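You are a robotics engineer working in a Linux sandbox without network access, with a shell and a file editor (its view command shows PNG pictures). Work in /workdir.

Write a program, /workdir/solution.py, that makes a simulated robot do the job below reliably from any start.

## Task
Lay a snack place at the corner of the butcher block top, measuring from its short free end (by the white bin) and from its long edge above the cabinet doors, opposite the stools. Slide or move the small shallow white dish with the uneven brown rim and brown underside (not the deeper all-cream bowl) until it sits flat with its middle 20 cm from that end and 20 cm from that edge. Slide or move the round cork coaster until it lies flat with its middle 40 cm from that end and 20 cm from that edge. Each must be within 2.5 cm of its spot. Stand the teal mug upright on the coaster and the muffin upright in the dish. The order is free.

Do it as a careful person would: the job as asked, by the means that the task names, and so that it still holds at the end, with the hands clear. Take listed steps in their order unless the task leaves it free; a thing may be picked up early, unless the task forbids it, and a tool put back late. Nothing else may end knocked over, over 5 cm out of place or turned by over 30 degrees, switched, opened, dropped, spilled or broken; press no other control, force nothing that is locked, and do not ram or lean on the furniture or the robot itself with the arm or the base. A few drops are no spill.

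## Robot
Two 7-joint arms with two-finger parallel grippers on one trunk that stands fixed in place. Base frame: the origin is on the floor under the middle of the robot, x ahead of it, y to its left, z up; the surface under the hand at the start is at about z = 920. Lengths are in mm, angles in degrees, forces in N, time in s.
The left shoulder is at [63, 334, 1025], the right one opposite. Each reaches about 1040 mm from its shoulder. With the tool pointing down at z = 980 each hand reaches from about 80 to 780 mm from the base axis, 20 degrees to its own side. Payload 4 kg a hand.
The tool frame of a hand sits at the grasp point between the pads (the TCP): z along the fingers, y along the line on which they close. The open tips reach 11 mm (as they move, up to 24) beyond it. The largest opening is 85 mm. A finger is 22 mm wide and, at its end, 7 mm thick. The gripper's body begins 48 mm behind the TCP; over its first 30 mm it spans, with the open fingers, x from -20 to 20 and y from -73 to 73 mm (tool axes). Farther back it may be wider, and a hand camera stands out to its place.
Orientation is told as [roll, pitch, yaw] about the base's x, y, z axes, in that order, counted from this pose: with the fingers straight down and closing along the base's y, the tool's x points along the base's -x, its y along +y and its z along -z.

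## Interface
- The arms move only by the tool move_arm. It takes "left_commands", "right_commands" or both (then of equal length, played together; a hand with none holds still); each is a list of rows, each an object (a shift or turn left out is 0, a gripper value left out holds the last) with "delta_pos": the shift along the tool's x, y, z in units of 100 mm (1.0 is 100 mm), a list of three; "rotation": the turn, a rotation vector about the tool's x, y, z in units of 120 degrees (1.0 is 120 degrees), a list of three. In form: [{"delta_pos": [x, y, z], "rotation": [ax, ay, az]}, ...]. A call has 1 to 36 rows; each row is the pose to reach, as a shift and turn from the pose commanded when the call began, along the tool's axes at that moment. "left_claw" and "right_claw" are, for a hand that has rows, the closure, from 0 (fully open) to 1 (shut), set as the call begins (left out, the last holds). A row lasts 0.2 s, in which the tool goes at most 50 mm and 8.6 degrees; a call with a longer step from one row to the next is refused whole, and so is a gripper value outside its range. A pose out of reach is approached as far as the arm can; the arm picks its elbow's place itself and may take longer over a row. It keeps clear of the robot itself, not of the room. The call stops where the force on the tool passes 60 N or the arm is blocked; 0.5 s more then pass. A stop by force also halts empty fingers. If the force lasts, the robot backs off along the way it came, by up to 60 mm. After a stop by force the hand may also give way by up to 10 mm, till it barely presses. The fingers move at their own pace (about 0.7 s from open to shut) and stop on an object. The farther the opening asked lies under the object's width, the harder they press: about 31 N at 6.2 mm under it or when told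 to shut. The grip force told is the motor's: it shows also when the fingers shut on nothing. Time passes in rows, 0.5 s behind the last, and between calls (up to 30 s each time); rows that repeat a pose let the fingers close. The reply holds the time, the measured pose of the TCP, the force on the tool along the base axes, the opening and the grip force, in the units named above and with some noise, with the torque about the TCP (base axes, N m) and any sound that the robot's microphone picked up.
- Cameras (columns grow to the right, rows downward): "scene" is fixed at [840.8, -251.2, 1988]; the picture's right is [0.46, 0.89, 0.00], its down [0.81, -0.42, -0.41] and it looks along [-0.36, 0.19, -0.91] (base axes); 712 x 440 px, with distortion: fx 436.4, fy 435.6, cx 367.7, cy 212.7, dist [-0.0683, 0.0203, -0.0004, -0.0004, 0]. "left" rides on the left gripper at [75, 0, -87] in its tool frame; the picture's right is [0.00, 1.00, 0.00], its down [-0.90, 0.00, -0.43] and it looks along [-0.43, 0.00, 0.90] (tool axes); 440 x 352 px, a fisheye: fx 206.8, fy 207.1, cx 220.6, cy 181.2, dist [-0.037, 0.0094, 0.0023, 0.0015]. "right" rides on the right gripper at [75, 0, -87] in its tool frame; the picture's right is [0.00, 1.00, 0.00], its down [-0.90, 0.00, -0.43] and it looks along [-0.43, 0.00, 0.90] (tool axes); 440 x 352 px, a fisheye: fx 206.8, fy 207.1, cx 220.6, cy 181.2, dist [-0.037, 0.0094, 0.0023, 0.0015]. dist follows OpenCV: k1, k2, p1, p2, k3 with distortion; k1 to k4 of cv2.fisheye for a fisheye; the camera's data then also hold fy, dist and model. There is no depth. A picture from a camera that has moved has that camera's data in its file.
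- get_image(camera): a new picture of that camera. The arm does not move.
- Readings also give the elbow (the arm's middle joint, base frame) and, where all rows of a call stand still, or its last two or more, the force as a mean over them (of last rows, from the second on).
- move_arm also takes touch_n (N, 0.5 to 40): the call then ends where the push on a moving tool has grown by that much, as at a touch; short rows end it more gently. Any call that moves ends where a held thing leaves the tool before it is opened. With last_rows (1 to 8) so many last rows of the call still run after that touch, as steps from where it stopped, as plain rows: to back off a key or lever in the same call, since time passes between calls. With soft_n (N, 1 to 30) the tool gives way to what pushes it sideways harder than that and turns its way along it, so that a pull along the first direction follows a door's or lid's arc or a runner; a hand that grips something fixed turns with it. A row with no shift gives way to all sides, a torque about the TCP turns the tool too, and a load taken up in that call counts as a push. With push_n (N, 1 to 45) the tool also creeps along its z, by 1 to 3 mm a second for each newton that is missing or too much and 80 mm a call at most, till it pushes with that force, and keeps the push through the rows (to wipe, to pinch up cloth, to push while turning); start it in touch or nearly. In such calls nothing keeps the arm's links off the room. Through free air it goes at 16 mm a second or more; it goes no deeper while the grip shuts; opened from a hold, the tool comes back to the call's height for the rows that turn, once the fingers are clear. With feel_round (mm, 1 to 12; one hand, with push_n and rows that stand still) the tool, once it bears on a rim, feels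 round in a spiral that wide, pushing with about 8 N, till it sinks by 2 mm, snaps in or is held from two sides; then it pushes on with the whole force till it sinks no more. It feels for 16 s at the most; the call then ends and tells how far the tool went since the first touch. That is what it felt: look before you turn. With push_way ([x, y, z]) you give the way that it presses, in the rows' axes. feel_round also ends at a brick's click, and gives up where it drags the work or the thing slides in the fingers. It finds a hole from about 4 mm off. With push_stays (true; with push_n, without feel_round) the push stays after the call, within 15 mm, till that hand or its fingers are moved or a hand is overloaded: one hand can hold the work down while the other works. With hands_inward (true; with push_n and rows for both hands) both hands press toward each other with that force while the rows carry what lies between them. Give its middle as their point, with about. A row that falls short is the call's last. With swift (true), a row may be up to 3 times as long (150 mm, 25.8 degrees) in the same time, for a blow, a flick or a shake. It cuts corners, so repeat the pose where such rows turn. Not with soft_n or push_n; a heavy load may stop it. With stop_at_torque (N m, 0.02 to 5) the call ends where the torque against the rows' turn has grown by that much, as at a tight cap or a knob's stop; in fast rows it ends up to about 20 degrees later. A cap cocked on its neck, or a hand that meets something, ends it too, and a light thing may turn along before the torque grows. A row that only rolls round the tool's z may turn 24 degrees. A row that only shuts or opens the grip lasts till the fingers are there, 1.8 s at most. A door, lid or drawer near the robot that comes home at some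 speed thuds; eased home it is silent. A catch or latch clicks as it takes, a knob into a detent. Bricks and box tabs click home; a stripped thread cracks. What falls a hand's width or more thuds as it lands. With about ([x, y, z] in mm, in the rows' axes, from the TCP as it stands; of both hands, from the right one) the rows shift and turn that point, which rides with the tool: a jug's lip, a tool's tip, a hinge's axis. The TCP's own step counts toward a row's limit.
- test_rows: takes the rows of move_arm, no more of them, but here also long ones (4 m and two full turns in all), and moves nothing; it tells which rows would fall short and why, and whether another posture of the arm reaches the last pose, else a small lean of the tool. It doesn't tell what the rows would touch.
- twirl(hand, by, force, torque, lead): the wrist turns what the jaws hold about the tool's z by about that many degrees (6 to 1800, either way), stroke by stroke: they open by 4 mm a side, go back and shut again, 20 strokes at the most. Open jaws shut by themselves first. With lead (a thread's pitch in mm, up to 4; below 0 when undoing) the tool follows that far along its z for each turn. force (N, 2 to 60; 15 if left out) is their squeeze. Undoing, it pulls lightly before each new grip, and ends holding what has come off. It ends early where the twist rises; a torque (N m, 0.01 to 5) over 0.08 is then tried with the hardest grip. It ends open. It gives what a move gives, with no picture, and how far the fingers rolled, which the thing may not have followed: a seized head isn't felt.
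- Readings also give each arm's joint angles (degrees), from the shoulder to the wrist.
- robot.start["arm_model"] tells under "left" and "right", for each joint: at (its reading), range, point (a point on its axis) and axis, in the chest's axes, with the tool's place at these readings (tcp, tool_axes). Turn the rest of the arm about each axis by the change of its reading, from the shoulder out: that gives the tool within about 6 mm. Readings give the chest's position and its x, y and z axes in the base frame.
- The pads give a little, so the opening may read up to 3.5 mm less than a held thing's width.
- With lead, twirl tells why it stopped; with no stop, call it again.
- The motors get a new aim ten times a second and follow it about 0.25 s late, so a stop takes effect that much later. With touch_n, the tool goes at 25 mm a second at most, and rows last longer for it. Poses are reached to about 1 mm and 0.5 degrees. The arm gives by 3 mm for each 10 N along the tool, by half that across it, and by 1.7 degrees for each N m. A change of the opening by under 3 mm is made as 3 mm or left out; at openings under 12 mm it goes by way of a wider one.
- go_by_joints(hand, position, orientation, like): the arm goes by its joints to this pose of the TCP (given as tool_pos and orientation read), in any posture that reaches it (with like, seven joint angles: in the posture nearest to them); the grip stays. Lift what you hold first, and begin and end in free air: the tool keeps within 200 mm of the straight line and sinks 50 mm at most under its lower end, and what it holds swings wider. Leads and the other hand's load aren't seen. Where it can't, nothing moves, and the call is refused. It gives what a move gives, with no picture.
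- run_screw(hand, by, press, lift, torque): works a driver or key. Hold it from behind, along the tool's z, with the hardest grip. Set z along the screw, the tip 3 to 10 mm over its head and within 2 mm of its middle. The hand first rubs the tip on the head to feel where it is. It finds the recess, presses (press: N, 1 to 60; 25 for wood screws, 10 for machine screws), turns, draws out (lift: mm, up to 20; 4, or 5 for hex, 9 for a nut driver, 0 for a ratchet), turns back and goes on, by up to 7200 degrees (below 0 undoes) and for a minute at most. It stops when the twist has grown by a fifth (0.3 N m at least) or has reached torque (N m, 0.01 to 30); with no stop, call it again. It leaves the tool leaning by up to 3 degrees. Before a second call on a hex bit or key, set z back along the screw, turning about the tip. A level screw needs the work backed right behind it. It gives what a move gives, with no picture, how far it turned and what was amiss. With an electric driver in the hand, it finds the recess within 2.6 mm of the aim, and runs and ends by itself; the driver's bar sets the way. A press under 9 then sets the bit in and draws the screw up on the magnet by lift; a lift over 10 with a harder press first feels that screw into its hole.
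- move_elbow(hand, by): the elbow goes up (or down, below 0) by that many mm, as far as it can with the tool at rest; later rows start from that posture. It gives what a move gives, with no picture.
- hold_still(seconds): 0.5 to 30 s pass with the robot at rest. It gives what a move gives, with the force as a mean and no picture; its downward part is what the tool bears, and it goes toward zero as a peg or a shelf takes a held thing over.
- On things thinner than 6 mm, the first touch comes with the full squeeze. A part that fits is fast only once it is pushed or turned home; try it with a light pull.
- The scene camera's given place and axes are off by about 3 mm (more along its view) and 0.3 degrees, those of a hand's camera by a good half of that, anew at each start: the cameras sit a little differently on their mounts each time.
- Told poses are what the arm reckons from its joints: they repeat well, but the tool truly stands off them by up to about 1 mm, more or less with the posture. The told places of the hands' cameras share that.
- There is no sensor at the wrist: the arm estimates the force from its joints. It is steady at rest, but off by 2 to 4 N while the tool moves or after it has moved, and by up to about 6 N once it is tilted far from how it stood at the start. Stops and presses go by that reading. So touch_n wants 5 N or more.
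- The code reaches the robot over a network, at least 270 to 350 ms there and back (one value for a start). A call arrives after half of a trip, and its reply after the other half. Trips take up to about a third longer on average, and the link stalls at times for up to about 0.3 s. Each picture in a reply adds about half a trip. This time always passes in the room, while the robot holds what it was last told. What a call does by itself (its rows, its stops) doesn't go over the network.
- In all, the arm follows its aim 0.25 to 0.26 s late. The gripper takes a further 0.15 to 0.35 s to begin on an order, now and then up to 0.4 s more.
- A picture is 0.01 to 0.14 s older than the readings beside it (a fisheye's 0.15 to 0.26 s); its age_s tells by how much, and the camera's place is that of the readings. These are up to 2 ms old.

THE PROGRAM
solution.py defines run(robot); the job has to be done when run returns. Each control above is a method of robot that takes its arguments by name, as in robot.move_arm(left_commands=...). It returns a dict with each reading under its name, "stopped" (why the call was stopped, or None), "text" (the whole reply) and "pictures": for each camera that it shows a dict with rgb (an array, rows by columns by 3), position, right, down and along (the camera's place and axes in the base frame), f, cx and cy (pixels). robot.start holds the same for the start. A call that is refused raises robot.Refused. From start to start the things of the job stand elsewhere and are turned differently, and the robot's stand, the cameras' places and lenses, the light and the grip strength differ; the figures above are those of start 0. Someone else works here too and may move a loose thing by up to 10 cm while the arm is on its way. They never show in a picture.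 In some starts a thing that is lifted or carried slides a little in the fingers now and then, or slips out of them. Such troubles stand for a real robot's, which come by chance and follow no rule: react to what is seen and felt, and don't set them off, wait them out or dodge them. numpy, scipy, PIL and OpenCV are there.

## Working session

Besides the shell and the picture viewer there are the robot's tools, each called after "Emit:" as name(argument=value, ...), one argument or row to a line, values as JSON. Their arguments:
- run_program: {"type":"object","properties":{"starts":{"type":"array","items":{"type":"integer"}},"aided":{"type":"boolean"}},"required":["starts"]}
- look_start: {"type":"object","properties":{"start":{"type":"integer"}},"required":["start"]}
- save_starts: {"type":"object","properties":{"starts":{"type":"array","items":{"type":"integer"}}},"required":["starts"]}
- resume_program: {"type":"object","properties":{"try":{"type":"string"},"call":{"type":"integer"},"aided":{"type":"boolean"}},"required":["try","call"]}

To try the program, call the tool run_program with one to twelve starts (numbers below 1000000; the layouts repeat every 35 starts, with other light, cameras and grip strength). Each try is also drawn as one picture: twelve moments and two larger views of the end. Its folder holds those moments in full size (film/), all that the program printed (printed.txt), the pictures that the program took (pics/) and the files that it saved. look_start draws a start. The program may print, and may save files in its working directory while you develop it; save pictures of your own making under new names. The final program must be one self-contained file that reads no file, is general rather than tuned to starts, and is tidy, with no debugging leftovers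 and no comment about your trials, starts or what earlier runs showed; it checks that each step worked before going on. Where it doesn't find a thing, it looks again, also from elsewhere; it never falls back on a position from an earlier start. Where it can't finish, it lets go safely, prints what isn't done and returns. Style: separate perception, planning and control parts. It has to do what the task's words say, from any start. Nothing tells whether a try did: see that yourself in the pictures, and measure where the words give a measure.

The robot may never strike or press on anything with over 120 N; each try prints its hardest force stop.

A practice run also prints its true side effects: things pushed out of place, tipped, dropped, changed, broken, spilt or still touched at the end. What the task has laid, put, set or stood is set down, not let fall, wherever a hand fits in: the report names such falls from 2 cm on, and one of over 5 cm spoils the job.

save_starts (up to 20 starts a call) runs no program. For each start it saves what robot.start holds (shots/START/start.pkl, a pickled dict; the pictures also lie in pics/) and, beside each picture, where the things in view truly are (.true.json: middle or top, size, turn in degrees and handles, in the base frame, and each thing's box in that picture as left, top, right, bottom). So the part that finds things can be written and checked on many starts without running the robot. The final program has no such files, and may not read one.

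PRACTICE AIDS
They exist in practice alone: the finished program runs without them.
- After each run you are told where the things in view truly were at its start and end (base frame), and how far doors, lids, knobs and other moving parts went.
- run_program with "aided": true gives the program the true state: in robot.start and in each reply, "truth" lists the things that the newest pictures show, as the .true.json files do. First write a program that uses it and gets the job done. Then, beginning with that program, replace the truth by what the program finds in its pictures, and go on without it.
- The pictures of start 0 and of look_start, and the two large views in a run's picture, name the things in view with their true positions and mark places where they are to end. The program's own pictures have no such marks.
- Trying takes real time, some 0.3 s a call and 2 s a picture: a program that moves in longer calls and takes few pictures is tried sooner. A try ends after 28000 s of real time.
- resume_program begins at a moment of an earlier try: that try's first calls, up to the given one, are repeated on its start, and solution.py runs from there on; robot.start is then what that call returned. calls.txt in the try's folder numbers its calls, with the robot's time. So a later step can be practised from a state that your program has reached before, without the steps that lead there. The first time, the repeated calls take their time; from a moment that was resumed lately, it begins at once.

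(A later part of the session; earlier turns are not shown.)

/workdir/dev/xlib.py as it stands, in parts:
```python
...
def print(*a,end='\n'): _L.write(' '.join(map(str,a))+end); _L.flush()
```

Emit:
run_program(
  starts=[1,8,9,10,12,14,20,24,26,27,30,34],
  aided=true,
)

```text
start 1: the program ran to its end; ended at 447 s after 212 calls; force stops 0; side effects: muffin broken; picture: runs/013_start1/film.png
truly, at the start (base frame, mm): game dish middle [496.0, 84.0, 941.0], turned 5.0 degrees; butcher block top top [780.0, -270.0, 920.0], turned 90.0 degrees; coaster middle [660.0, -250.0, 923.0], turned 90.0 degrees; mug middle [305.0, -419.0, 968.0], turned 85.0 degrees; muffin middle [814.0, -309.0, 957.0], turned 100.0 degrees; sponge middle [610.0, -340.0, 934.0]
truly, at the end (base frame, mm): game dish middle [496.0, 84.0, 941.0], turned 5.0 degrees; butcher block top top [780.0, -270.0, 920.0], turned 90.0 degrees; coaster middle [660.0, -250.0, 923.0], turned 90.0 degrees; mug middle [305.0, -419.0, 968.0], turned 85.0 degrees; muffin middle [854.0, -297.0, 958.0], turned 66.0 degrees
joints [25.8, 50.1, 61.6, 65.2, -66.4, 58.8, 42.9]
parked [15.1, 16.7, 108.1, 74.1, -16.5, 110.6, 24.8] 441.1
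[-43.6, 0.8, 19.4, 73.0, 0.0, 106.8, 0.2] 446.6 [202.5, -603.8, 1223.9] None

start 8: the program ran to its end; ended at 82 s after 35 calls; force stops 0; side effects: muffin tipped; picture: runs/013_start8/film.png
truly, at the start (base frame, mm): game dish middle [532.0, 335.0, 941.0], turned -126.0 degrees; butcher block top top [680.0, -170.0, 920.0], turned 90.0 degrees; coaster middle [560.0, -150.0, 923.0], turned 90.0 degrees; mug middle [317.0, -350.0, 968.0], turned 112.0 degrees; muffin middle [734.0, 54.0, 957.0], turned -23.0 degrees; sponge middle [510.0, -240.0, 934.0]; spoon middle [621.0, -340.0, 923.0], turned 98.0 degrees
truly, at the end (base frame, mm): game dish middle [532.0, 335.0, 941.0], turned -126.0 degrees; butcher block top top [680.0, -170.0, 920.0], turned 90.0 degrees; coaster middle [560.0, -150.0, 923.0], turned 90.0 degrees; mug middle [317.0, -350.0, 968.0], turned 112.0 degrees; muffin middle [735.0, 48.0, 953.0], turned 11.0 degrees
toppled at 3
joints [-9.3, 40.6, -40.6, 73.8, 11.5, 40.2, 24.1]
parked [-69.5, 0.6, -6.6, 74.1, 0.1, 105.3, 0.2] 80.2
[-69.5, 0.7, -6.7, 74.1, 0.1, 105.4, 0.2] 81.9 [200.2, 602.2, 1218.8] None

start 9: the program ran to its end; ended at 220 s after 108 calls; force stops 0; side effects: muffin tipped; picture: runs/013_start9/film.png
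truly, at the start (base frame, mm): game dish middle [618.0, 229.0, 941.0], turned 118.0 degrees; butcher block top top [730.0, -270.0, 920.0], turned 90.0 degrees; coaster middle [610.0, -250.0, 923.0], turned 90.0 degrees; mug middle [426.0, -212.0, 968.0], turned -78.0 degrees; muffin middle [783.0, -260.0, 957.0], turned -131.0 degrees; sponge middle [560.0, -340.0, 934.0]; spoon middle [671.0, -440.0, 923.0], turned 98.0 degrees
truly, at the end (base frame, mm): game dish middle [618.0, 229.0, 941.0], turned 118.0 degrees; butcher block top top [730.0, -270.0, 920.0], turned 90.0 degrees; coaster middle [610.0, -250.0, 923.0], turned 90.0 degrees; mug middle [426.0, -212.0, 968.0], turned -78.0 degrees; muffin middle [793.0, -257.0, 953.0], turned -75.0 degrees
toppled at 11
joints [-19.8, 45.9, -24.4, 57.9, -13.6, 56.6, 58.9]
parked [-55.3, 0.2, 8.3, 74.8, -0.5, 104.7, 0.7] 218.7
[-55.3, 0.2, 8.3, 74.7, -0.4, 104.8, 0.8] 219.9 [200.5, -604.2, 1217.9] None

start 10: the program ran to its end; ended at 131 s after 63 calls; force stops 0; side effects: muffin tipped; picture: runs/013_start10/film.png
truly, at the start (base frame, mm): game dish middle [408.0, 89.0, 941.0], turned 8.0 degrees; butcher block top top [680.0, -220.0, 920.0], turned 90.0 degrees; coaster middle [560.0, -200.0, 923.0], turned 90.0 degrees; mug middle [242.0, -209.0, 968.0], turned -177.0 degrees; muffin middle [776.0, -276.0, 957.0], turned -111.0 degrees; sponge middle [510.0, -290.0, 934.0]; spoon middle [621.0, -390.0, 923.0], turned 98.0 degrees; bowl middle [600.0, -530.0, 951.0], turned 90.0 degrees
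truly, at the end (base frame, mm): game dish middle [408.0, 89.0, 941.0], turned 8.0 degrees; butcher block top top [680.0, -220.0, 920.0], turned 90.0 degrees; coaster middle [560.0, -200.0, 923.0], turned 90.0 degrees; mug middle [242.0, -209.0, 968.0], turned -177.0 degrees; muffin middle [780.0, -280.0, 953.0], turned -75.0 degrees
toppled at 6
joints [-23.4, 45.3, -31.7, 58.9, -3.2, 57.4, 50.5]
parked [-62.7, 0.0, 0.5, 74.9, 0.0, 104.9, 0.2] 129.2
[-62.7, 0.1, 0.4, 74.8, 0.1, 104.9, 0.2] 130.6 [199.2, -601.4, 1218.1] None

start 12: the program ran to its end; ended at 307 s after 154 calls; force stops 0; side effects: muffin tipped; picture: runs/013_start12/film.png
truly, at the start (base frame, mm): game dish middle [584.0, -68.0, 941.0], turned -166.0 degrees; butcher block top top [780.0, -270.0, 920.0], turned 90.0 degrees; coaster middle [660.0, -250.0, 923.0], turned 90.0 degrees; mug middle [458.0, -242.0, 968.0], turned -108.0 degrees; muffin middle [688.0, 94.0, 957.0], turned -14.0 degrees; sponge middle [610.0, -340.0, 934.0]
truly, at the end (base frame, mm): game dish middle [584.0, -68.0, 941.0], turned -166.0 degrees; butcher block top top [780.0, -270.0, 920.0], turned 90.0 degrees; coaster middle [660.0, -250.0, 923.0], turned 90.0 degrees; mug middle [458.0, -242.0, 968.0], turned -108.0 degrees; muffin middle [691.0, 121.0, 953.0], turned 7.0 degrees
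toppled at 16
joints [6.9, 39.7, -12.7, 54.8, -0.7, 73.1, 32.5]
parked [-42.7, 0.6, 21.1, 74.4, -0.5, 105.8, 0.6] 304.7
[-42.7, 0.7, 21.1, 74.4, -0.4, 105.9, 0.6] 306.5 [200.9, 603.7, 1217.1] None

start 14: the program ran to its end; ended at 206 s after 100 calls; force stops 0; side effects: muffin tipped; picture: runs/013_start14/film.png
truly, at the start (base frame, mm): game dish middle [623.0, 251.0, 941.0], turned 80.0 degrees; butcher block top top [780.0, -170.0, 920.0], turned 90.0 degrees; coaster middle [660.0, -150.0, 923.0], turned 90.0 degrees; mug middle [357.0, -327.0, 968.0], turned 102.0 degrees; muffin middle [677.0, 0.0, 957.0], turned 42.0 degrees; sponge middle [610.0, -240.0, 934.0]
truly, at the end (base frame, mm): game dish middle [623.0, 251.0, 941.0], turned 80.0 degrees; butcher block top top [780.0, -170.0, 920.0], turned 90.0 degrees; coaster middle [660.0, -150.0, 923.0], turned 90.0 degrees; mug middle [357.0, -327.0, 968.0], turned 102.0 degrees; muffin middle [681.0, 10.0, 952.0], turned -18.0 degrees
toppled at 10
joints [44.2, 47.2, 7.8, 46.3, 21.0, 76.4, -71.2]
parked [-32.6, -0.8, 30.3, 75.3, 0.2, 105.2, 0.0] 203.3
[-32.5, -0.8, 30.2, 75.3, 0.3, 105.2, 0.0] 205.4 [199.5, 600.9, 1219.6] None

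start 20: the program ran to its end; ended at 421 s after 206 calls; force stops 0; side effects: muffin broken; picture: runs/013_start20/film.png
truly, at the start (base frame, mm): game dish middle [484.0, 65.0, 941.0], turned 128.0 degrees; butcher block top top [680.0, -220.0, 920.0], turned 90.0 degrees; coaster middle [560.0, -200.0, 923.0], turned 90.0 degrees; mug middle [327.0, -383.0, 968.0], turned -159.0 degrees; muffin middle [705.0, -186.0, 957.0], turned 63.0 degrees; sponge middle [510.0, -290.0, 934.0]; spoon middle [621.0, -390.0, 923.0], turned 98.0 degrees; bowl middle [600.0, -530.0, 951.0], turned 90.0 degrees
truly, at the end (base frame, mm): game dish middle [484.0, 65.0, 941.0], turned 128.0 degrees; butcher block top top [680.0, -220.0, 920.0], turned 90.0 degrees; coaster middle [560.0, -200.0, 923.0], turned 90.0 degrees; mug middle [327.0, -383.0, 968.0], turned -159.0 degrees; muffin middle [719.0, -160.0, 958.0], turned 84.0 degrees
joints [1.2, 22.6, -12.5, 96.6, -3.0, 23.7, 11.4]
parked [-40.3, -0.9, 23.1, 75.9, 0.1, 105.0, 0.2] 418.9
[-40.2, -0.8, 23.1, 75.9, 0.1, 105.0, 0.2] 420.8 [196.4, -599.4, 1216.5] None

start 24: the program ran to its end; ended at 65 s after 26 calls; force stops 0; side effects: muffin tipped; picture: runs/013_start24/film.png
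truly, at the start (base frame, mm): game dish middle [584.0, 215.0, 941.0], turned 99.0 degrees; butcher block top top [780.0, -270.0, 920.0], turned 90.0 degrees; coaster middle [660.0, -250.0, 923.0], turned 90.0 degrees; mug middle [556.0, -485.0, 968.0], turned 68.0 degrees; muffin middle [557.0, -67.0, 957.0], turned -126.0 degrees; sponge middle [610.0, -340.0, 934.0]; spoon middle [721.0, -440.0, 923.0], turned 98.0 degrees
truly, at the end (base frame, mm): game dish middle [584.0, 215.0, 941.0], turned 99.0 degrees; butcher block top top [780.0, -270.0, 920.0], turned 90.0 degrees; coaster middle [660.0, -250.0, 923.0], turned 90.0 degrees; mug middle [556.0, -485.0, 968.0], turned 68.0 degrees; muffin middle [581.0, -54.0, 952.0], turned -113.0 degrees
toppled at 2
joints [26.5, 16.9, -5.8, 95.6, 10.3, 43.8, -19.3]
parked [-26.5, -1.0, 35.8, 74.6, 0.8, 106.1, -0.7] 62.0
[-26.4, -0.9, 35.8, 74.6, 0.9, 106.1, -0.7] 64.5 [199.2, -599.8, 1223.4] None

start 26: the program ran to its end; ended at 415 s after 208 calls; force stops 0; side effects: none; picture: runs/013_start26/film.png
truly, at the start (base frame, mm): game dish middle [744.0, 240.0, 941.0], turned -13.0 degrees; butcher block top top [830.0, -270.0, 920.0], turned 90.0 degrees; coaster middle [710.0, -250.0, 923.0], turned 90.0 degrees; mug middle [467.0, -468.0, 968.0], turned -46.0 degrees; muffin middle [715.0, 19.0, 957.0], turned -11.0 degrees; sponge middle [660.0, -340.0, 934.0]
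truly, at the end (base frame, mm): game dish middle [744.0, 240.0, 941.0], turned -13.0 degrees; butcher block top top [830.0, -270.0, 920.0], turned 90.0 degrees; coaster middle [710.0, -250.0, 923.0], turned 90.0 degrees; mug middle [467.0, -468.0, 968.0], turned -46.0 degrees; muffin middle [755.0, 22.0, 957.0], turned 3.0 degrees
joints [2.3, 58.1, -32.6, 31.9, -1.0, 76.9, 60.7]
parked [-61.2, -0.2, 2.1, 75.2, 0.0, 105.0, 0.1] 413.3
[-61.2, -0.1, 2.2, 75.2, 0.0, 105.1, 0.3] 414.4 [196.7, 600.4, 1217.4] None

start 27: the program ran to its end; ended at 425 s after 207 calls; force stops 0; side effects: none; picture: runs/013_start27/film.png
truly, at the start (base frame, mm): game dish middle [689.0, 32.0, 941.0], turned 164.0 degrees; butcher block top top [830.0, -270.0, 920.0], turned 90.0 degrees; coaster middle [710.0, -250.0, 923.0], turned 90.0 degrees; mug middle [530.0, -374.0, 968.0], turned -169.0 degrees; muffin middle [617.0, -125.0, 957.0], turned -60.0 degrees; sponge middle [660.0, -340.0, 934.0]
truly, at the end (base frame, mm): game dish middle [689.0, 32.0, 941.0], turned 164.0 degrees; butcher block top top [830.0, -270.0, 920.0], turned 90.0 degrees; coaster middle [710.0, -250.0, 923.0], turned 90.0 degrees; mug middle [530.0, -374.0, 968.0], turned -169.0 degrees; muffin middle [635.0, -126.0, 957.0], turned -61.0 degrees
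joints [23.3, 36.9, -11.3, 59.9, 22.4, 79.0, -73.9]
parked [-48.9, -0.4, 14.3, 75.0, 0.0, 105.3, 0.1] 423.8
[-48.8, -0.3, 14.2, 75.1, 0.2, 105.2, 0.0] 425.1 [198.6, -601.0, 1218.7] None

start 30: the program ran to its end; ended at 150 s after 71 calls; force stops 0; side effects: muffin tipped; picture: runs/013_start30/film.png
truly, at the start (base frame, mm): game dish middle [576.0, -8.0, 941.0], turned 96.0 degrees; butcher block top top [780.0, -220.0, 920.0], turned 90.0 degrees; coaster middle [660.0, -200.0, 923.0], turned 90.0 degrees; mug middle [376.0, -323.0, 968.0], turned -124.0 degrees; muffin middle [754.0, 148.0, 957.0], turned -159.0 degrees; sponge middle [610.0, -290.0, 934.0]
truly, at the end (base frame, mm): game dish middle [576.0, -8.0, 941.0], turned 96.0 degrees; butcher block top top [780.0, -220.0, 920.0], turned 90.0 degrees; coaster middle [660.0, -200.0, 923.0], turned 90.0 degrees; mug middle [376.0, -323.0, 968.0], turned -124.0 degrees; muffin middle [775.0, 150.0, 953.0], turned -122.0 degrees
toppled at 7
joints [31.9, 44.8, 33.9, 53.9, -20.5, 62.7, -6.9]
parked [-4.2, -1.4, 58.0, 75.7, 1.0, 105.3, -0.4] 146.1
[-16.3, -0.7, 46.6, 75.5, 0.4, 105.4, 0.1] 149.5 [200.9, 602.3, 1217.3] None

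start 34: the program ran to its end; ended at 415 s after 207 calls; force stops 0; side effects: none; picture: runs/013_start34/film.png
truly, at the start (base frame, mm): game dish middle [494.0, -64.0, 941.0], turned -60.0 degrees; butcher block top top [780.0, -320.0, 920.0], turned 90.0 degrees; coaster middle [660.0, -300.0, 923.0], turned 90.0 degrees; mug middle [418.0, -333.0, 968.0], turned -160.0 degrees; muffin middle [687.0, -73.0, 957.0], turned -41.0 degrees; sponge middle [610.0, -390.0, 934.0]
truly, at the end (base frame, mm): game dish middle [494.0, -64.0, 941.0], turned -60.0 degrees; butcher block top top [780.0, -320.0, 920.0], turned 90.0 degrees; coaster middle [660.0, -300.0, 923.0], turned 90.0 degrees; mug middle [418.0, -333.0, 968.0], turned -160.0 degrees; muffin middle [676.0, -86.0, 957.0], turned -82.0 degrees
joints [44.1, 39.3, 25.7, 59.5, 1.4, 69.7, -52.0]
parked [-15.9, -2.7, 45.1, 76.6, 2.1, 105.4, -2.2] 411.2
[-51.8, -1.2, 11.3, 75.9, 0.4, 105.2, -0.5] 414.5 [193.3, -596.0, 1218.6] None
```

```bash
cd /workdir && cat > dev/a7.py <<'EOF'
import json,glob,sys,numpy as np
rows=[]
for f in sorted(glob.glob(f'runs/{sys.argv[1]}_start*/trials.jsonl')):
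    s=int(f.split('start')[1].split('/')[0])
    for k,l in enumerate(open(f)):
        v=json.loads(l); v['s']=s; v['k']=k; rows.append(v)
key=sys.argv[2] if len(sys.argv)>2 else 'depth'
print(len(rows))
print('  s  k  dep open lean  ex  rel | w    f   Fz | lift dz tilt | moved dz tilt f | end d tilt stops')
for v in sorted(rows,key=lambda v:v[key]):
    rel=(v['yaw0']-v['heading'])%180
    st=''.join(n[0].upper() if v[n]['stop'] else '.' for n in('in','shut','shut2','lift','moved','down'))
    print(f"{v['s']:3d}{v['k']:3d}{v['depth']:5.1f}{v['open']:5.1f}{v['lean']:4.0f}{v['ex']:5.1f}{rel:4.0f} |{v['shut2']['w']:5.1f}{v['shut2']['f']:5.1f}{v['shut2']['F'][2]-v['in']['F'][2]:4.0f} |{v['lift']['c'][2]-957:3.0f}{v['lift']['tilt']:3.0f} |{v['moved']['c'][2]-957:3.0f}{v['moved']['tilt']:3.0f}{v['moved']['f']:5.1f} |{np.hypot(*(np.array(v['end']['c'][:2])-v['m0'][:2])):3.0f}{v['end']['tilt']:4.0f} {st}")
EOF
python dev/a7.py 013
```

```text
165
  s  k  dep open lean  ex  rel | w    f   Fz | lift dz tilt | moved dz tilt f | end d tilt stops
 26 13 -7.6 60.9  36 -0.4 167 | 63.9  6.3   4 | 10  0 | 12  0  4.5 |  4   0 ......
 20 20 -7.6 61.9  31  1.3 130 | 61.2  4.1   3 | 13  0 | 14  0  2.7 |  1   0 ......
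 27  4 -7.6 64.7  10  0.8 153 | 67.3  5.3   3 |  9  0 | 12  0  4.0 |  1   0 ......
 34  7 -7.4 60.6  31  1.9  66 | 62.7  5.8   3 | 11  0 | 12  3  4.2 |  1   0 ......
 27  7 -7.3 61.2  24  1.0  90 | 63.2  4.7   2 | 11  0 | 13  0  4.1 |  1   0 ......
 26 12 -7.2 64.6  19 -1.3 170 | 67.3  3.9   2 | 10  0 | 13  0  2.9 |  1   0 ......
 14  7 -7.1 60.8  34 -0.8  72 | 63.1  5.2   2 | 11  0 | 13  0  4.3 |  2   0 ......
 26 19 -6.9 62.7  36 -0.8  47 | 64.5  4.0   3 | 12  0 |  7  7  2.2 |  2   0 ......
 27 21 -6.7 61.6  16 -2.6 156 | 64.4  6.6   3 |  9  0 | 12  0  4.7 |  1   0 ......
  9  8 -6.5 64.9  39 -2.8   8 | 65.9  1.6   1 | 12  3 |  1  2  0.4 |  3   0 ..S...
 27 15 -6.4 60.0   5  1.5 142 | 63.2  7.9   2 |  6  0 | 10  0  6.5 |  2   0 ......
 20  9 -6.4 61.1   8  1.1  43 | 60.1  6.7   3 |  9  0 | 12  0  4.8 |  4   0 ......
 34 13 -6.3 62.9  33 -1.7 114 | 64.2  3.9   4 | 15  0 | 14  1  2.5 |  1   0 ......
 34 10 -6.3 64.1  34 -1.2  99 | 65.7  3.1   2 | 15  0 | 15  0  2.9 |  2   0 ......
 34  1 -6.3 61.9  18  1.9 121 | 63.5  4.1   3 | 10  0 | 13  0  3.3 |  0   0 ......
 30  2 -6.3 62.4  31  1.2  49 | 64.3  4.6   1 |  8  3 | 11  3  3.8 |  1   0 ......
 34  0 -6.3 66.0  10 -2.6 147 | 68.0  4.4   3 |  7  8 |  3  8  1.4 | 16   0 ....M.
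 34 21 -6.3 63.8  22  2.4 130 | 65.7  4.5   2 | 10  3 |  9  5  2.6 |  5   0 ....M.
 12 13 -6.3 63.5  16  0.1 152 | 65.7  6.4   3 | 10  0 | 12  0  5.5 |  1   0 ......
 27  5 -6.0 65.7  31  2.6  58 | 66.7  2.1  -0 | 14 13 | 13 14  1.7 | 11   0 ......
 27 16 -5.8 63.1  19 -0.7  54 | 64.4  3.7   1 | 12  0 | 13  0  2.7 |  1   0 ......
 27 19 -5.7 62.0   3 -0.3  98 | 63.5  4.3   1 | 11  0 | 12  0  2.9 |  1   0 ......
 20 21 -5.6 65.5  38  0.5  59 | 66.0  1.8   0 | 13 21 | 12 22  0.9 | 21   0 .....D
 26  4 -5.5 63.8  31  2.6 170 | 65.7  4.2   3 | 11  0 | 14  0  3.1 |  2   0 ......
 34 19 -5.4 64.2  20  2.5  46 | 65.4  3.2   1 | 14  0 |  8  7  1.5 |  1   0 ......
 27 17 -5.2 65.5   2  0.3 155 | 67.6  3.9   3 | 11  0 | 13  0  3.1 |  2   0 ......
  8  1 -5.2 62.7  23 -0.9 135 | 64.4  6.6   3 | 10  0 | 13  0  6.7 |  2   0 ......
 27 18 -5.1 65.6  24 -1.2 164 | 67.3  2.9   1 | 13  0 | 14  0  2.2 |  1   0 ......
 12 15 -5.0 64.2  15 -0.9  23 | 64.7  1.0   1 |  7 23 |  6 44  0.9 |  4  74 ..S...
  1 12 -5.0 62.9  32  1.0  31 | 63.8  6.7  -2 |  4  0 |  2  5  1.9 |  4   0 ..SL..
 26  1 -4.8 61.2  27 -1.7   9 | 62.3  3.0   2 | 13  0 | 15  0  2.0 |  1   0 ......
 24  1 -4.7 62.8  25  1.6  37 | 64.5  1.9   0 |  1  2 |  7 28  2.1 | 26  74 ..S...
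 26 15 -4.5 62.3  26  2.2 167 | 65.1  5.1   2 |  9  0 | 13  0  3.5 |  2   0 ......
 14  6 -4.5 60.1  39 -0.7  67 | 61.9  6.0   1 | 10  9 | 12  9  4.7 |  1   0 ......
 14  1 -4.5 64.0  24  0.4 122 | 65.2  3.4   2 | 13  6 | 14  7  2.6 |  1   0 ......
  1 11 -4.4 63.6  37  0.3 117 | 65.0  0.5  -2 |  8 30 |  6 22  1.1 | 16   0 .S....
 20  5 -4.4 65.4  23  1.6 115 | 64.5  3.3   3 | 11  0 | 12  0  2.5 |  3   0 ......
  9  7 -4.3 61.1  29  0.6  60 | 63.7  4.6   3 |  9  0 | 13  0  3.9 |  3   0 ......
 20  3 -4.1 64.3  37  2.9 176 | 64.5  4.0   3 | 12  0 | 13  0  3.7 |  1   0 ......
 14  5 -3.9 62.8  18  0.6 105 | 64.3  3.9   2 | 12  0 | 13  0  3.6 |  1   0 ......
 27  0 -3.9 61.7   1  2.4 146 | 64.7  7.5   3 |  8  0 | 11  0  5.7 |  1   0 ......
 34 12 -3.9 65.8  19  0.4 138 | 67.6  3.3   1 | 14  0 | 13  0  2.5 |  2   0 ......
 34 20 -3.8 65.4   8 -2.3 127 | 66.5  1.8   1 | 16  0 | 15  1  1.4 |  4   0 ......
 20 16 -3.5 62.5  38 -2.3  97 | 62.7  1.6   1 | 17  0 | 16  0  1.7 |  3   0 .S....
 34 18 -3.5 65.8  18 -1.2  72 | 68.0  4.1   0 | 15  0 | 15  0  1.3 |  2   0 ..S...
 27  2 -3.5 63.4  23  1.4  85 | 64.4  3.7   2 | 11  0 | 13  0  2.6 |  2   0 ......
  8  2 -3.5 65.5  37  0.1  21 | 65.5  1.6   2 |  8 29 |  7 23  0.6 |  8  74 ....M.
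 26  0 -3.5 62.4  30  2.3  29 | 63.5  3.3   2 | 13  0 | 13  1  1.9 |  2   0 ......
 27 20 -3.2 64.3   1 -3.0 132 | 65.2  3.3   1 | 13  0 | 13  0  1.9 |  1   0 ......
 20 18 -3.2 61.3  13 -2.8  43 | 60.5  4.6   2 | 11  0 | 12  0  3.8 |  2   0 ......
  1  7 -3.0 60.3  25 -2.7 107 | 59.3  4.0   2 | 11  0 | 13  0  3.6 |  1   0 ......
 20 17 -2.9 62.5  35  1.5 176 | 63.6  3.6   3 | 13  0 | 11  1  2.9 |  2   0 .....D
  1 16 -2.6 61.3  26  0.2  75 | 60.4  4.0   2 | 12  0 | 14  0  2.6 |  2   0 ......
 26 20 -2.6 64.2  31  0.5 165 | 66.3  4.7   3 | 10  0 | 12  0  3.6 |  2   0 ......
  1  6 -2.4 61.8  30  1.7 102 | 61.9  5.5   0 |  3  0 |  8  0  1.6 |  4   0 .SSL..
 20  7 -2.2 65.0  18  0.2 107 | 65.6  1.9  -0 | 15  0 | 15  0  1.0 |  2   0 .S....
  1 18 -2.2 61.4  39 -2.3  28 | 60.0  4.3   2 | 13  0 | 13  0  2.8 |  4   0 ......
 20  4 -2.0 61.1  10 -2.6  15 | 62.0  1.1   1 | 12 14 | 13 14  1.7 | 11   0 ..S...
 10  5 -1.9 66.0  33 -0.6  20 | 66.7  1.0   2 |  7 28 |  6 48  1.0 |  5  74 .....D
 34 11 -1.9 62.2  32  0.5 129 | 63.8  5.2   1 | 12  0 | 13  0  4.0 |  3   0 ......
 27  6 -1.8 61.5  39  0.2 147 | 64.1  7.3   1 |  9  0 | 11  0  6.3 |  4   0 ......
 26  7 -1.7 63.1  39 -0.0   7 | 63.9  2.1   2 | 16  0 | 15  0  1.8 |  1   0 ......
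 14  4 -1.6 64.0  29 -0.3 107 | 65.2  3.3   2 | 14  0 | 14  0  2.8 |  2   0 ......
  1  3 -1.5 61.1  29  2.7  56 | 62.7  4.5   0 | 13  0 | 14  0  3.9 |  2   0 .S....
 34  9 -1.3 65.0  26 -1.6 133 | 66.5  2.4   2 | 15  0 | 15  0  2.5 |  1   0 ......
 26 18 -0.9 65.4  29  2.0  42 | 66.3  2.7   1 | 15  0 | 14  0  1.7 |  4   0 ......
 26  9 -0.9 61.3  32 -0.1  44 | 63.2  4.6   2 |  9  0 | 12  0  3.8 |  2   0 ......
 34  4 -0.8 65.0  12 -1.9 106 | 66.5  2.7   2 | 15  0 | 14  0  1.7 |  0   0 ......
 24  0 -0.8 65.7  11 -2.7 176 | 75.9  0.2   1 | 14  0 | 14  0  2.1 |  2   0 ..S...
 34  8 -0.8 64.5  12 -2.2  55 | 65.7  1.6   0 | 13 15 | 13 16  2.0 | 13   0 ..S...
 34 15 -0.7 61.4  28  1.3  49 | 63.8  3.6  -1 |  2  4 |  4  9  3.5 | 11   0 ..SL..
 34 14 -0.7 61.1  34  2.3  68 | 61.9  1.0  -0 | 14  0 | 13  3  3.9 |  1   0 ......
  1  5 -0.7 64.4  36  0.3  28 | 62.7  3.9   1 | 12  0 | 12  0  2.6 |  5   0 ......
  9  3 -0.6 60.4  31  2.4   2 | 61.9  4.8   3 | 10  1 |  4  8  2.8 |  1   0 ......
  9  5 -0.5 65.9  34 -2.7  45 | 67.3  2.0   1 | 14  0 | 15  0  1.5 |  1   0 ......
 12 12 -0.4 64.6  38 -0.5 143 | 66.3  4.9   5 | 11  0 | 13  0  4.0 |  3   0 ......
  1  4 -0.4 61.6  25 -0.8 131 | 62.7  2.0  -1 | 15  3 |  7 14  1.7 | 11   0 .S....
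 27 10 -0.4 65.7  12 -1.9 142 | 67.6  4.1   2 | 11  0 | 12  0  2.6 |  2   0 ......
 20 11 -0.3 61.1  11 -0.6  43 | 62.0  3.9   3 | 12  0 | 13  0  3.3 |  5   0 ......
 34  3 -0.2 63.9  21 -1.2 138 | 65.7  5.3   2 | 12  0 | 12  1  3.4 |  1   0 ......
 20 19 -0.1 60.3  28 -0.8 129 | 61.2  2.8   2 | 14  0 | 13  0  3.0 |  1   0 ......
 12  3 -0.1 65.5  24  1.2  30 | 66.0  0.8  -2 | 13 13 |  1  0  0.2 | 32   0 ..S...
 26  5 -0.0 60.3  29  1.1  15 | 61.7  2.7   2 | 13  1 | 15  1  2.6 |  2   0 ......
 20 10  0.3 60.2   6  2.9 109 | 61.6  4.4   4 |  7 13 |  9 13  3.8 | 10   0 .....D
 20 14  0.3 65.9  22 -0.8  49 | 64.0  1.8   1 | 15  0 | 14  0  1.9 |  3   0 ......
 30  0  0.4 62.1  36  2.0  71 | 64.0  4.6   2 | 12  0 | 13  0  3.9 |  2   0 ......
 14  8  0.4 63.6  13 -0.2  50 | 65.2  4.3   2 | 11  0 | 13  0  3.3 |  6   0 ......
 27 12  0.4 65.6  29 -1.6  45 | 66.4  1.8  -2 | 15  0 | 15  0  1.7 |  4   0 ......
 12  1  0.5 61.8   8 -2.5  48 | 63.7  3.7   2 | 12  0 | 12  0  2.8 |  2   0 ......
  1 14  0.5 65.4  40 -2.5  74 | 63.8  1.7  -0 | 16  0 | 15  0  1.3 |  1   0 ......
  1 20  0.6 60.7  33  3.0 100 | 59.3  4.3   2 | 12  0 | 14  0  2.6 |  1   0 ......
  1  8  0.9 60.6  31 -1.0 129 | 61.6  2.2   0 | 14  9 | 12 11  1.5 |  8   0 .S....
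 26  6  1.1 64.7  27 -0.9 157 | 67.3  4.8   2 |  8  0 | 11  0  3.4 |  4   0 ......
 26  2  1.1 65.7  32 -0.2 139 | 67.6  4.1   3 | 12  0 | 12  0  2.9 |  2   0 ......
 12  2  1.2 64.1  33 -1.3  73 | 65.7  2.4   2 | 14  0 | 13  0  2.5 |  2   0 ......
 12  8  1.2 62.9  28 -1.3 158 | 65.7  5.4   3 | 10  0 | 12  0  5.0 |  2   0 ......
 10  0  1.2 65.3  33 -2.6  84 | 66.7  2.5   2 | 15  0 | 15  0  1.9 |  1   0 ......
 14  9  1.4 65.1  28 -0.1  19 | 66.0  1.3  -0 |  5 15 |  7 36  0.1 |  9  74 ...L..
 27 11  1.5 61.6  32  1.4 103 | 63.5  4.0   5 | 11  0 | 13  0  3.4 |  3   0 ......
 12  4  1.5 63.4  38  2.2 156 | 65.7  6.2   3 | 10  0 | 12  0  5.1 |  1   0 ......
  9 10  1.5 63.9  36  2.1  18 | 64.8  1.6   1 |  7 29 |  6 49  1.6 |  9  74 ......
  9  0  1.7 64.5  30 -1.0  42 | 65.5  2.3   2 | 14  0 |  9  2  2.7 |  1   0 .S....
 27  9  1.7 63.0  11 -2.8 130 | 64.4  3.8   1 | 10  0 | 12  0  2.2 |  0   0 ......
 20  2  1.7 64.8  22 -0.9  71 | 64.5  3.9   3 | 11  0 | 12  0  3.0 |  1   0 ......
  1 21  1.9 61.1  36  3.0  58 | 62.3  3.2  -2 | 16  5 | 16  5  2.6 |  8   0 ..S...
  8  0  1.9 60.0  27 -1.6 132 | 62.7  7.8   5 |  9  0 | 12  0  6.6 |  0   0 ......
  1  0  2.0 62.5  29  0.5 119 | 64.2  9.5   0 |  2  0 |  2  3  1.8 |  5   0 ..SL..
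 30  4  2.2 61.0  34 -1.3  14 | 62.8  3.7   1 |  9 22 |  7 24  2.5 | 23   0 ......
 34  6  2.2 64.1  32 -0.1  40 | 69.2 10.8   0 | 14  0 | 14  0  2.2 |  4   0 ..S...
 20  0  2.2 65.5  15  1.0  69 | 63.6  4.5   3 | 11  0 | 13  0  2.7 |  2   0 ......
  1  9  2.2 60.9  24  2.9  91 | 61.2  3.8   2 | 14  0 | 16  0  3.4 |  1   0 ......
 27  3  2.2 64.1  17  2.4 106 | 65.2  2.8   1 | 11  0 | 13  0  2.4 |  2   0 ......
  1  1  2.5 64.1  30 -2.2 140 | 65.4  7.5  -3 |  1  0 |  1  0  1.4 |  1   0 ..SL..
  1 19  2.5 64.4  29  1.5  49 | 62.3  3.5   1 | 13  0 | 13  0  2.8 |  2   0 ......
 14  3  2.6 60.7  15 -3.0  99 | 62.8  5.4   3 | 10  0 | 12  0  4.6 |  2   0 ......
 12 10  2.7 65.1  37 -1.8  51 | 66.0  1.6   2 | 14  0 | 14  0  1.6 |  3   0 ......
 26 10  2.7 62.5  31  1.9 143 | 65.1  6.9   3 |  8  0 | 12  0  5.2 |  3   0 ......
 30  1  2.7 64.2  24  2.5  95 | 65.6  3.6   0 | 11  0 | 13  0  3.2 |  1   0 ......
  1 15  2.8 65.6  28 -0.5  50 | 66.9  1.4  -0 | 15  0 | 15  3  0.9 |  4   0 .S....
 27  1  2.9 60.3   6  1.6 109 | 62.9  4.8   2 |  1  0 |  1  0  4.2 |  4   0 ...L..
  9  1  3.1 61.7  18  2.2  78 | 63.7  4.4   2 |  1  0 |  1  0  3.5 |  2   0 ...L..
 20  6  3.1 63.2   8  1.3 167 | 64.5  4.7   4 | 10  0 | 13  0  3.4 |  1   0 ......
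 12  9  3.2 60.1  15 -1.5  29 | 61.7  3.9   1 | 12  0 | 12  5  2.3 |  7   0 ....M.
  1  2  3.4 62.8  22  2.8  94 | 61.9  3.4   1 | 12  0 | 14  0  3.0 |  2   0 ......
  9  4  3.5 64.8  31  0.6   4 | 65.9  2.2  -0 | 15  1 | 15  1  1.4 |  0   0 ..S...
 20  1  3.6 65.0  30  2.0 121 | 64.9  4.1   3 | 12  0 | 13  0  3.2 |  1   0 ......
 26 21  3.8 61.6  33  0.6  80 | 63.2  3.7   2 | 10  0 | 12  0  3.1 |  0   0 ......
  9  2  3.8 62.5  23  2.5  69 | 64.1  4.3   2 | 12  0 | 12  0  3.5 |  2   0 ......
 30  6  4.0 63.6  24  1.9  21 | 64.3  2.7   2 |  7 34 |  6 48  1.8 |  5  74 .....D
 14  0  4.2 60.4  35  2.5 125 | 62.8  5.2   1 | 10  0 | 12  0  4.2 |  2   0 ......
 34 16  4.2 65.8  27  1.0  67 | 66.9  1.9   0 | 14 14 | 13 14  1.8 | 12   0 ......
 27  8  4.2 63.0  33 -1.5  65 | 64.7  3.7   3 | 12  0 | 13  0  2.8 |  3   0 ......
  1 13  4.3 63.3  23  1.9  73 | 61.6  3.0   2 | 14  0 | 14  0  2.5 |  1   0 ......
 26 11  4.4 61.0  23  1.6  37 | 63.2  3.9   2 | 11  0 | 13  0  3.2 |  4   0 ......
  9  6  4.4 60.8  34 -2.6  54 | 63.4  5.2   2 | 12  0 | 14  0  4.3 |  4   0 ......
 34  5  4.5 61.9  11  2.3 166 | 64.2  6.4   4 | 10  0 | 13  0  5.1 |  0   0 ......
 20  8  4.5 60.3  30 -0.2 120 | 61.6  4.5   3 | 10  0 | 13  0  3.6 |  1   0 ......
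 27 13  4.6 61.8   7  1.4 146 | 64.7  7.1   5 |  9  0 | 12  0  5.5 |  1   0 ......
  1 17  4.6 60.6  25 -1.4  83 | 61.6  2.2   2 | 15  0 | 15  0  2.2 |  1   0 ......
 20 12  4.8 63.0  13 -1.7 101 | 64.5  2.8  -1 | 15  1 | 16  1  1.3 |  1   0 ..S...
 10  2  5.1 65.3  37 -0.3  71 | 66.7  3.0   2 | 16  0 | 15  0  2.7 |  1   0 ......
 26 14  5.2 60.4  30  0.9 178 | 62.9  4.1   4 | 10  0 | 12  0  4.2 |  1   0 ......
 30  5  5.3 65.8  22  1.2  52 | 67.2  2.6   1 | 14  0 | 15  0  1.9 |  3   0 ......
 26 17  5.4 61.0  31  2.1 160 | 63.9  7.2   3 |  6  0 | 11  0  6.1 |  3   0 ......
 27 14  5.4 62.0  10 -1.9  75 | 63.5  3.6   2 | 10  0 | 12  0  2.8 |  1   0 ......
 14  2  5.5 65.4  12 -0.3  97 | 66.8  3.3   2 | 14  0 | 15  0  2.3 |  1   0 ......
 34  2  5.7 61.2  20 -0.1  70 | 63.1  4.1   3 | 12  0 | 12  0  3.4 |  2   0 ......
 20 15  5.7 62.0  31 -2.5  84 | 63.1  1.7  -1 | 15  1 | 14  1  1.2 |  5   0 ..S...
 12  6  5.9 65.8  28  0.4   5 | 70.0  2.4  -0 |  1  0 |  1  0  0.6 |  2   0 ..SL..
 10  3  5.9 60.1  25 -0.9  35 | 62.9  5.5   3 | 12  0 | 13  0  4.0 |  5   0 ......
 30  3  6.3 64.8  23  1.9  67 | 66.0  2.7   2 | 12  0 | 13  0  2.3 |  3   0 ......
 34 17  6.3 64.7  30 -1.3  87 | 65.7  2.3  -0 | 15  0 |  8 18  2.2 | 14   0 ......
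 10  1  6.5 61.3  38 -0.5  74 | 64.1  4.6   3 | 10  0 | 11  0  4.1 |  4   0 ......
 26 16  6.6 64.3  38  2.9   2 | 65.7  2.4   2 | 14  0 | 14  0  2.2 |  2   0 ......
 12  5  6.9 61.7  31 -1.9 164 | 64.4  5.9   3 | 11  0 | 12  0  5.2 |  2   0 ......
 12 11  7.1 61.6  25  0.3 112 | 66.7 13.6   0 |  1  0 |  1  0  3.4 |  1   0 ..SL..
 12  7  7.5 62.9   5  0.4  63 | 64.7  3.5   2 | 14  8 | 15  8  2.1 |  3   0 ......
  9  9  7.5 61.8  30  1.9  95 | 64.1  5.0   3 | 10  0 | 14  0  3.3 |  2   0 ......
  1 10  7.6 63.3  32 -1.5  45 | 70.3 15.1   1 |  1  0 |  1  1  2.4 |  4   0 ..SL..
 26  3  7.7 65.4  23 -3.0  68 | 64.5 23.4   1 |  1  0 | 14  0  1.6 |  1   0 ...L..
 10  4  7.7 61.3  28 -0.2  71 | 63.6  5.0   2 | 11  0 | 13  0  4.0 |  1   0 ......
 12 14  7.8 64.8  10 -2.6 155 | 67.3  5.6   4 | 11  0 | 13  0  4.2 |  2   0 ......
 12  0  7.8 61.6   8  0.9  39 | 71.6  0.1  -1 | 13  0 | 13  0  2.4 |  1   0 ..S...
 26  8  7.9 65.8  39  0.5  42 | 66.7  2.2   2 | 15  0 | 14  0  1.0 |  4   0 ......
 20 13  8.0 60.3  13  1.2 111 | 60.7  1.6  -0 | 17  0 | 15  0  1.7 |  4   0 .S....
```

```bash
cd /workdir && python - <<'EOF'
import json
for s in (20,1,27):
    print('start',s)
    for k,l in enumerate(open(f'runs/013_start{s}/trials.jsonl')):
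        v=json.loads(l); rel=(v['yaw0']-v['heading'])%180
        if s==27 and k>8: break
        print(f"{k:2d} d{v['depth']:5.1f} o{v['open']:5.1f} rel{rel:4.0f} ey{v['ey']:5.1f}", ' '.join(f"{v[n]['w']:5.1f}/{v[n]['f']:4.1f}" for n in('shut','shut2','lift','moved','down')), v['end']['c'][2])
EOF
grep -h -i -E "broken|dent|squash" runs/*/printed.txt | head; ls runs/013_start20; cat runs/013_start20/calls.txt | head -5
```

```text
start 20
 0 d  2.2 o 65.5 rel  69 ey -0.0  63.6/ 4.5  63.6/ 4.5  63.6/ 2.9  63.6/ 2.7  63.6/ 3.3 957.0
 1 d  3.6 o 65.0 rel 121 ey  0.6  64.9/ 5.8  64.9/ 4.1  64.5/ 2.8  64.5/ 3.2  64.9/ 2.8 957.0
 2 d  1.7 o 64.8 rel  71 ey  0.7  64.5/ 4.0  64.5/ 3.9  64.5/ 3.2  64.5/ 3.0  64.5/ 3.3 957.0
 3 d -4.1 o 64.3 rel 176 ey -1.1  64.5/ 4.8  64.5/ 4.0  64.5/ 3.5  64.5/ 3.7  64.5/ 3.7 957.0
 4 d -2.0 o 61.1 rel  15 ey  1.9  60.5/17.7  62.0/ 1.1  62.0/ 0.5  62.0/ 1.7  70.8/ 0.0 957.0
 5 d -4.4 o 65.4 rel 115 ey  2.0  64.5/ 4.1  64.5/ 3.3  64.5/ 3.1  64.5/ 2.5  64.5/ 3.2 957.0
 6 d  3.1 o 63.2 rel 167 ey  0.3  64.5/ 4.4  64.5/ 4.7  64.5/ 3.6  64.5/ 3.4  64.5/ 4.9 957.0
 7 d -2.2 o 65.0 rel 107 ey -0.2  66.0/ 4.3  65.6/ 1.9  65.6/ 1.8  65.1/ 1.0  65.6/ 2.3 958.0
 8 d  4.5 o 60.3 rel 120 ey  0.2  61.6/ 5.3  61.6/ 4.5  61.2/ 3.3  61.2/ 3.6  61.6/ 3.6 958.0
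 9 d -6.4 o 61.1 rel  43 ey  1.3  60.1/ 7.9  60.1/ 6.7  59.6/ 4.9  59.6/ 4.8  59.6/ 4.7 958.0
10 d  0.3 o 60.2 rel 109 ey -1.3  61.6/ 4.1  61.6/ 4.4  60.5/ 3.9  60.5/ 3.8  60.5/ 3.4 957.0
11 d -0.3 o 61.1 rel  43 ey  0.2  62.5/ 5.2  62.0/ 3.9  62.0/ 3.0  62.0/ 3.3  62.0/ 3.0 958.0
12 d  4.8 o 63.0 rel 101 ey -1.7  62.7/ 8.3  64.5/ 2.8  64.0/ 1.1  64.0/ 1.3  64.0/ 1.4 958.0
13 d  8.0 o 60.3 rel 111 ey  1.1  60.7/ 1.8  60.7/ 1.6  60.7/ 1.6  60.7/ 1.7  60.7/ 1.5 958.0
14 d  0.3 o 65.9 rel  49 ey -0.1  64.5/ 3.7  64.0/ 1.8  64.0/ 1.5  64.0/ 1.9  64.0/ 1.5 958.0
15 d  5.7 o 62.0 rel  84 ey  1.8  55.2/10.7  63.1/ 1.7  63.1/ 1.0  63.1/ 1.2  63.1/ 1.4 958.0
16 d -3.5 o 62.5 rel  97 ey -0.2  63.1/ 2.7  62.7/ 1.6  62.7/ 1.1  62.7/ 1.7  62.7/ 1.6 958.0
17 d -2.9 o 62.5 rel 176 ey -1.2  63.1/ 2.9  63.6/ 3.6  63.1/ 2.7  63.1/ 2.9  63.1/ 2.9 958.0
18 d -3.2 o 61.3 rel  43 ey -0.7  60.5/ 5.2  60.5/ 4.6  60.5/ 3.1  60.5/ 3.8  60.5/ 3.3 958.0
19 d -0.1 o 60.3 rel 129 ey -0.4  61.2/ 3.8  61.2/ 2.8  61.2/ 3.1  61.2/ 3.0  61.2/ 2.3 958.0
20 d -7.6 o 61.9 rel 130 ey -0.7  61.2/ 5.3  61.2/ 4.1  60.7/ 2.9  60.7/ 2.7  60.7/ 2.5 958.0
21 d -5.6 o 65.5 rel  59 ey  1.8  66.0/ 2.3  66.0/ 1.8  65.6/ 0.9  65.6/ 0.9  66.0/ 2.3 958.0
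start 1
 0 d  2.0 o 62.5 rel 119 ey  1.6  62.3/11.0  64.2/ 9.5  64.2/10.1  63.1/ 1.8  62.3/ 3.0 957.0
 1 d  2.5 o 64.1 rel 140 ey  1.3  62.7/22.8  65.4/ 7.5  73.7/ 0.0  64.2/ 1.4  65.0/ 1.3 958.0
 2 d  3.4 o 62.8 rel  94 ey -1.5  61.9/ 5.1  61.9/ 3.4  61.6/ 3.0  61.6/ 3.0  61.6/ 3.0 958.0
 3 d -1.5 o 61.1 rel  56 ey -1.5  67.6/18.5  62.7/ 4.5  62.7/ 3.5  62.7/ 3.9  62.7/ 4.1 958.0
 4 d -0.4 o 61.6 rel 131 ey -0.9  62.7/ 2.0  62.7/ 2.0  62.7/ 2.0  62.3/ 1.7  61.9/ 0.8 958.0
 5 d -0.7 o 64.4 rel  28 ey  0.5  63.5/ 5.8  62.7/ 3.9  62.7/ 1.8  62.7/ 2.6  62.7/ 2.8 958.0
 6 d -2.4 o 61.8 rel 102 ey  0.9  62.3/ 7.7  61.9/ 5.5  62.3/ 6.8  62.7/ 1.6  71.4/ 0.1 958.0
 7 d -3.0 o 60.3 rel 107 ey  1.8  60.4/ 9.3  59.3/ 4.0  58.9/ 2.8  58.9/ 3.6  58.9/ 3.7 958.0
 8 d  0.9 o 60.6 rel 129 ey -1.0  61.2/ 1.8  61.6/ 2.2  61.2/ 1.4  61.2/ 1.5  61.2/ 2.6 957.0
 9 d  2.2 o 60.9 rel  91 ey -0.5  60.8/ 2.4  61.2/ 3.8  60.8/ 3.1  60.8/ 3.4  60.8/ 3.3 958.0
10 d  7.6 o 63.3 rel  45 ey -0.1  65.4/ 8.2  70.3/15.1  64.2/ 9.0  63.8/ 2.4  63.8/ 3.1 958.0
11 d -4.4 o 63.6 rel 117 ey  0.8  65.0/ 0.9  65.0/ 0.5  64.2/ 0.6  64.2/ 1.1  63.5/ 1.1 958.0
12 d -5.0 o 62.9 rel  31 ey -1.7  61.9/15.8  63.8/ 6.7  63.5/ 5.8  63.1/ 1.9  63.5/ 2.5 958.0
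13 d  4.3 o 63.3 rel  73 ey -0.7  61.6/ 4.0  61.6/ 3.0  61.2/ 1.9  61.2/ 2.5  61.2/ 2.3 958.0
14 d  0.5 o 65.4 rel  74 ey  0.9  65.0/ 4.1  63.8/ 1.7  63.8/ 1.0  63.8/ 1.3  63.8/ 1.7 958.0
15 d  2.8 o 65.6 rel  50 ey  1.6  66.9/ 0.8  66.9/ 1.4  66.9/ 0.5  66.5/ 0.9  60.4/ 1.8 958.0
16 d -2.6 o 61.3 rel  75 ey  1.0  60.4/ 4.5  60.4/ 4.0  60.0/ 3.4  60.0/ 2.6  60.0/ 3.7 958.0
17 d  4.6 o 60.6 rel  83 ey  0.3  61.6/ 2.8  61.6/ 2.2  61.2/ 1.9  61.2/ 2.2  61.2/ 1.8 958.0
18 d -2.2 o 61.4 rel  28 ey -0.1  60.0/ 4.8  60.0/ 4.3  59.7/ 3.1  59.7/ 2.8  59.7/ 3.1 958.0
19 d  2.5 o 64.4 rel  49 ey -2.0  63.5/ 7.1  62.3/ 3.5  61.9/ 2.6  61.9/ 2.8  61.9/ 2.3 958.0
20 d  0.6 o 60.7 rel 100 ey  0.8  59.3/ 4.9  59.3/ 4.3  59.3/ 2.8  59.3/ 2.6  59.3/ 3.4 958.0
21 d  1.9 o 61.1 rel  58 ey -1.1  61.2/ 8.8  62.3/ 3.2  61.9/ 2.0  61.9/ 2.6  61.9/ 2.6 958.0
start 27
 0 d -3.9 o 61.7 rel 146 ey -1.5  64.7/ 7.1  64.7/ 7.5  64.4/ 5.7  64.4/ 5.7  64.7/ 6.2 957.0
 1 d  2.9 o 60.3 rel 109 ey -0.4  62.9/ 4.6  62.9/ 4.8  68.7/18.1  61.5/ 4.2  61.5/ 5.6 957.0
 2 d -3.5 o 63.4 rel  85 ey -0.7  64.4/ 3.8  64.4/ 3.7  64.4/ 2.5  64.4/ 2.6  64.4/ 2.7 957.0
 3 d  2.2 o 64.1 rel 106 ey  1.8  65.2/ 3.6  65.2/ 2.8  64.7/ 2.2  64.7/ 2.4  65.2/ 3.2 957.0
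 4 d -7.6 o 64.7 rel 153 ey -1.0  67.3/ 5.2  67.3/ 5.3  66.7/ 4.0  66.7/ 4.0  67.3/ 4.9 957.0
 5 d -6.0 o 65.7 rel  58 ey -1.8  67.3/ 3.3  66.7/ 2.1  66.7/ 1.9  66.7/ 1.7  66.7/ 2.8 957.0
 6 d -1.8 o 61.5 rel 147 ey  0.3  64.1/ 8.0  64.1/ 7.3  63.5/ 6.9  63.5/ 6.3  64.1/ 7.1 957.0
 7 d -7.3 o 61.2 rel  90 ey -0.3  63.2/ 4.6  63.2/ 4.7  62.9/ 4.1  62.9/ 4.1  63.2/ 4.2 957.0
 8 d  4.2 o 63.0 rel  65 ey -1.5  64.7/ 5.0  64.7/ 3.7  64.4/ 3.0  64.4/ 2.8  64.4/ 3.0 957.0
calls.txt
film
film.png
pics
printed.txt
solution.py
trials.jsonl
1 5.3 s move_arm
2 10.7 s move_arm
3 18.2 s move_arm
4 18.6 s get_image
5 20.5 s move_arm
```

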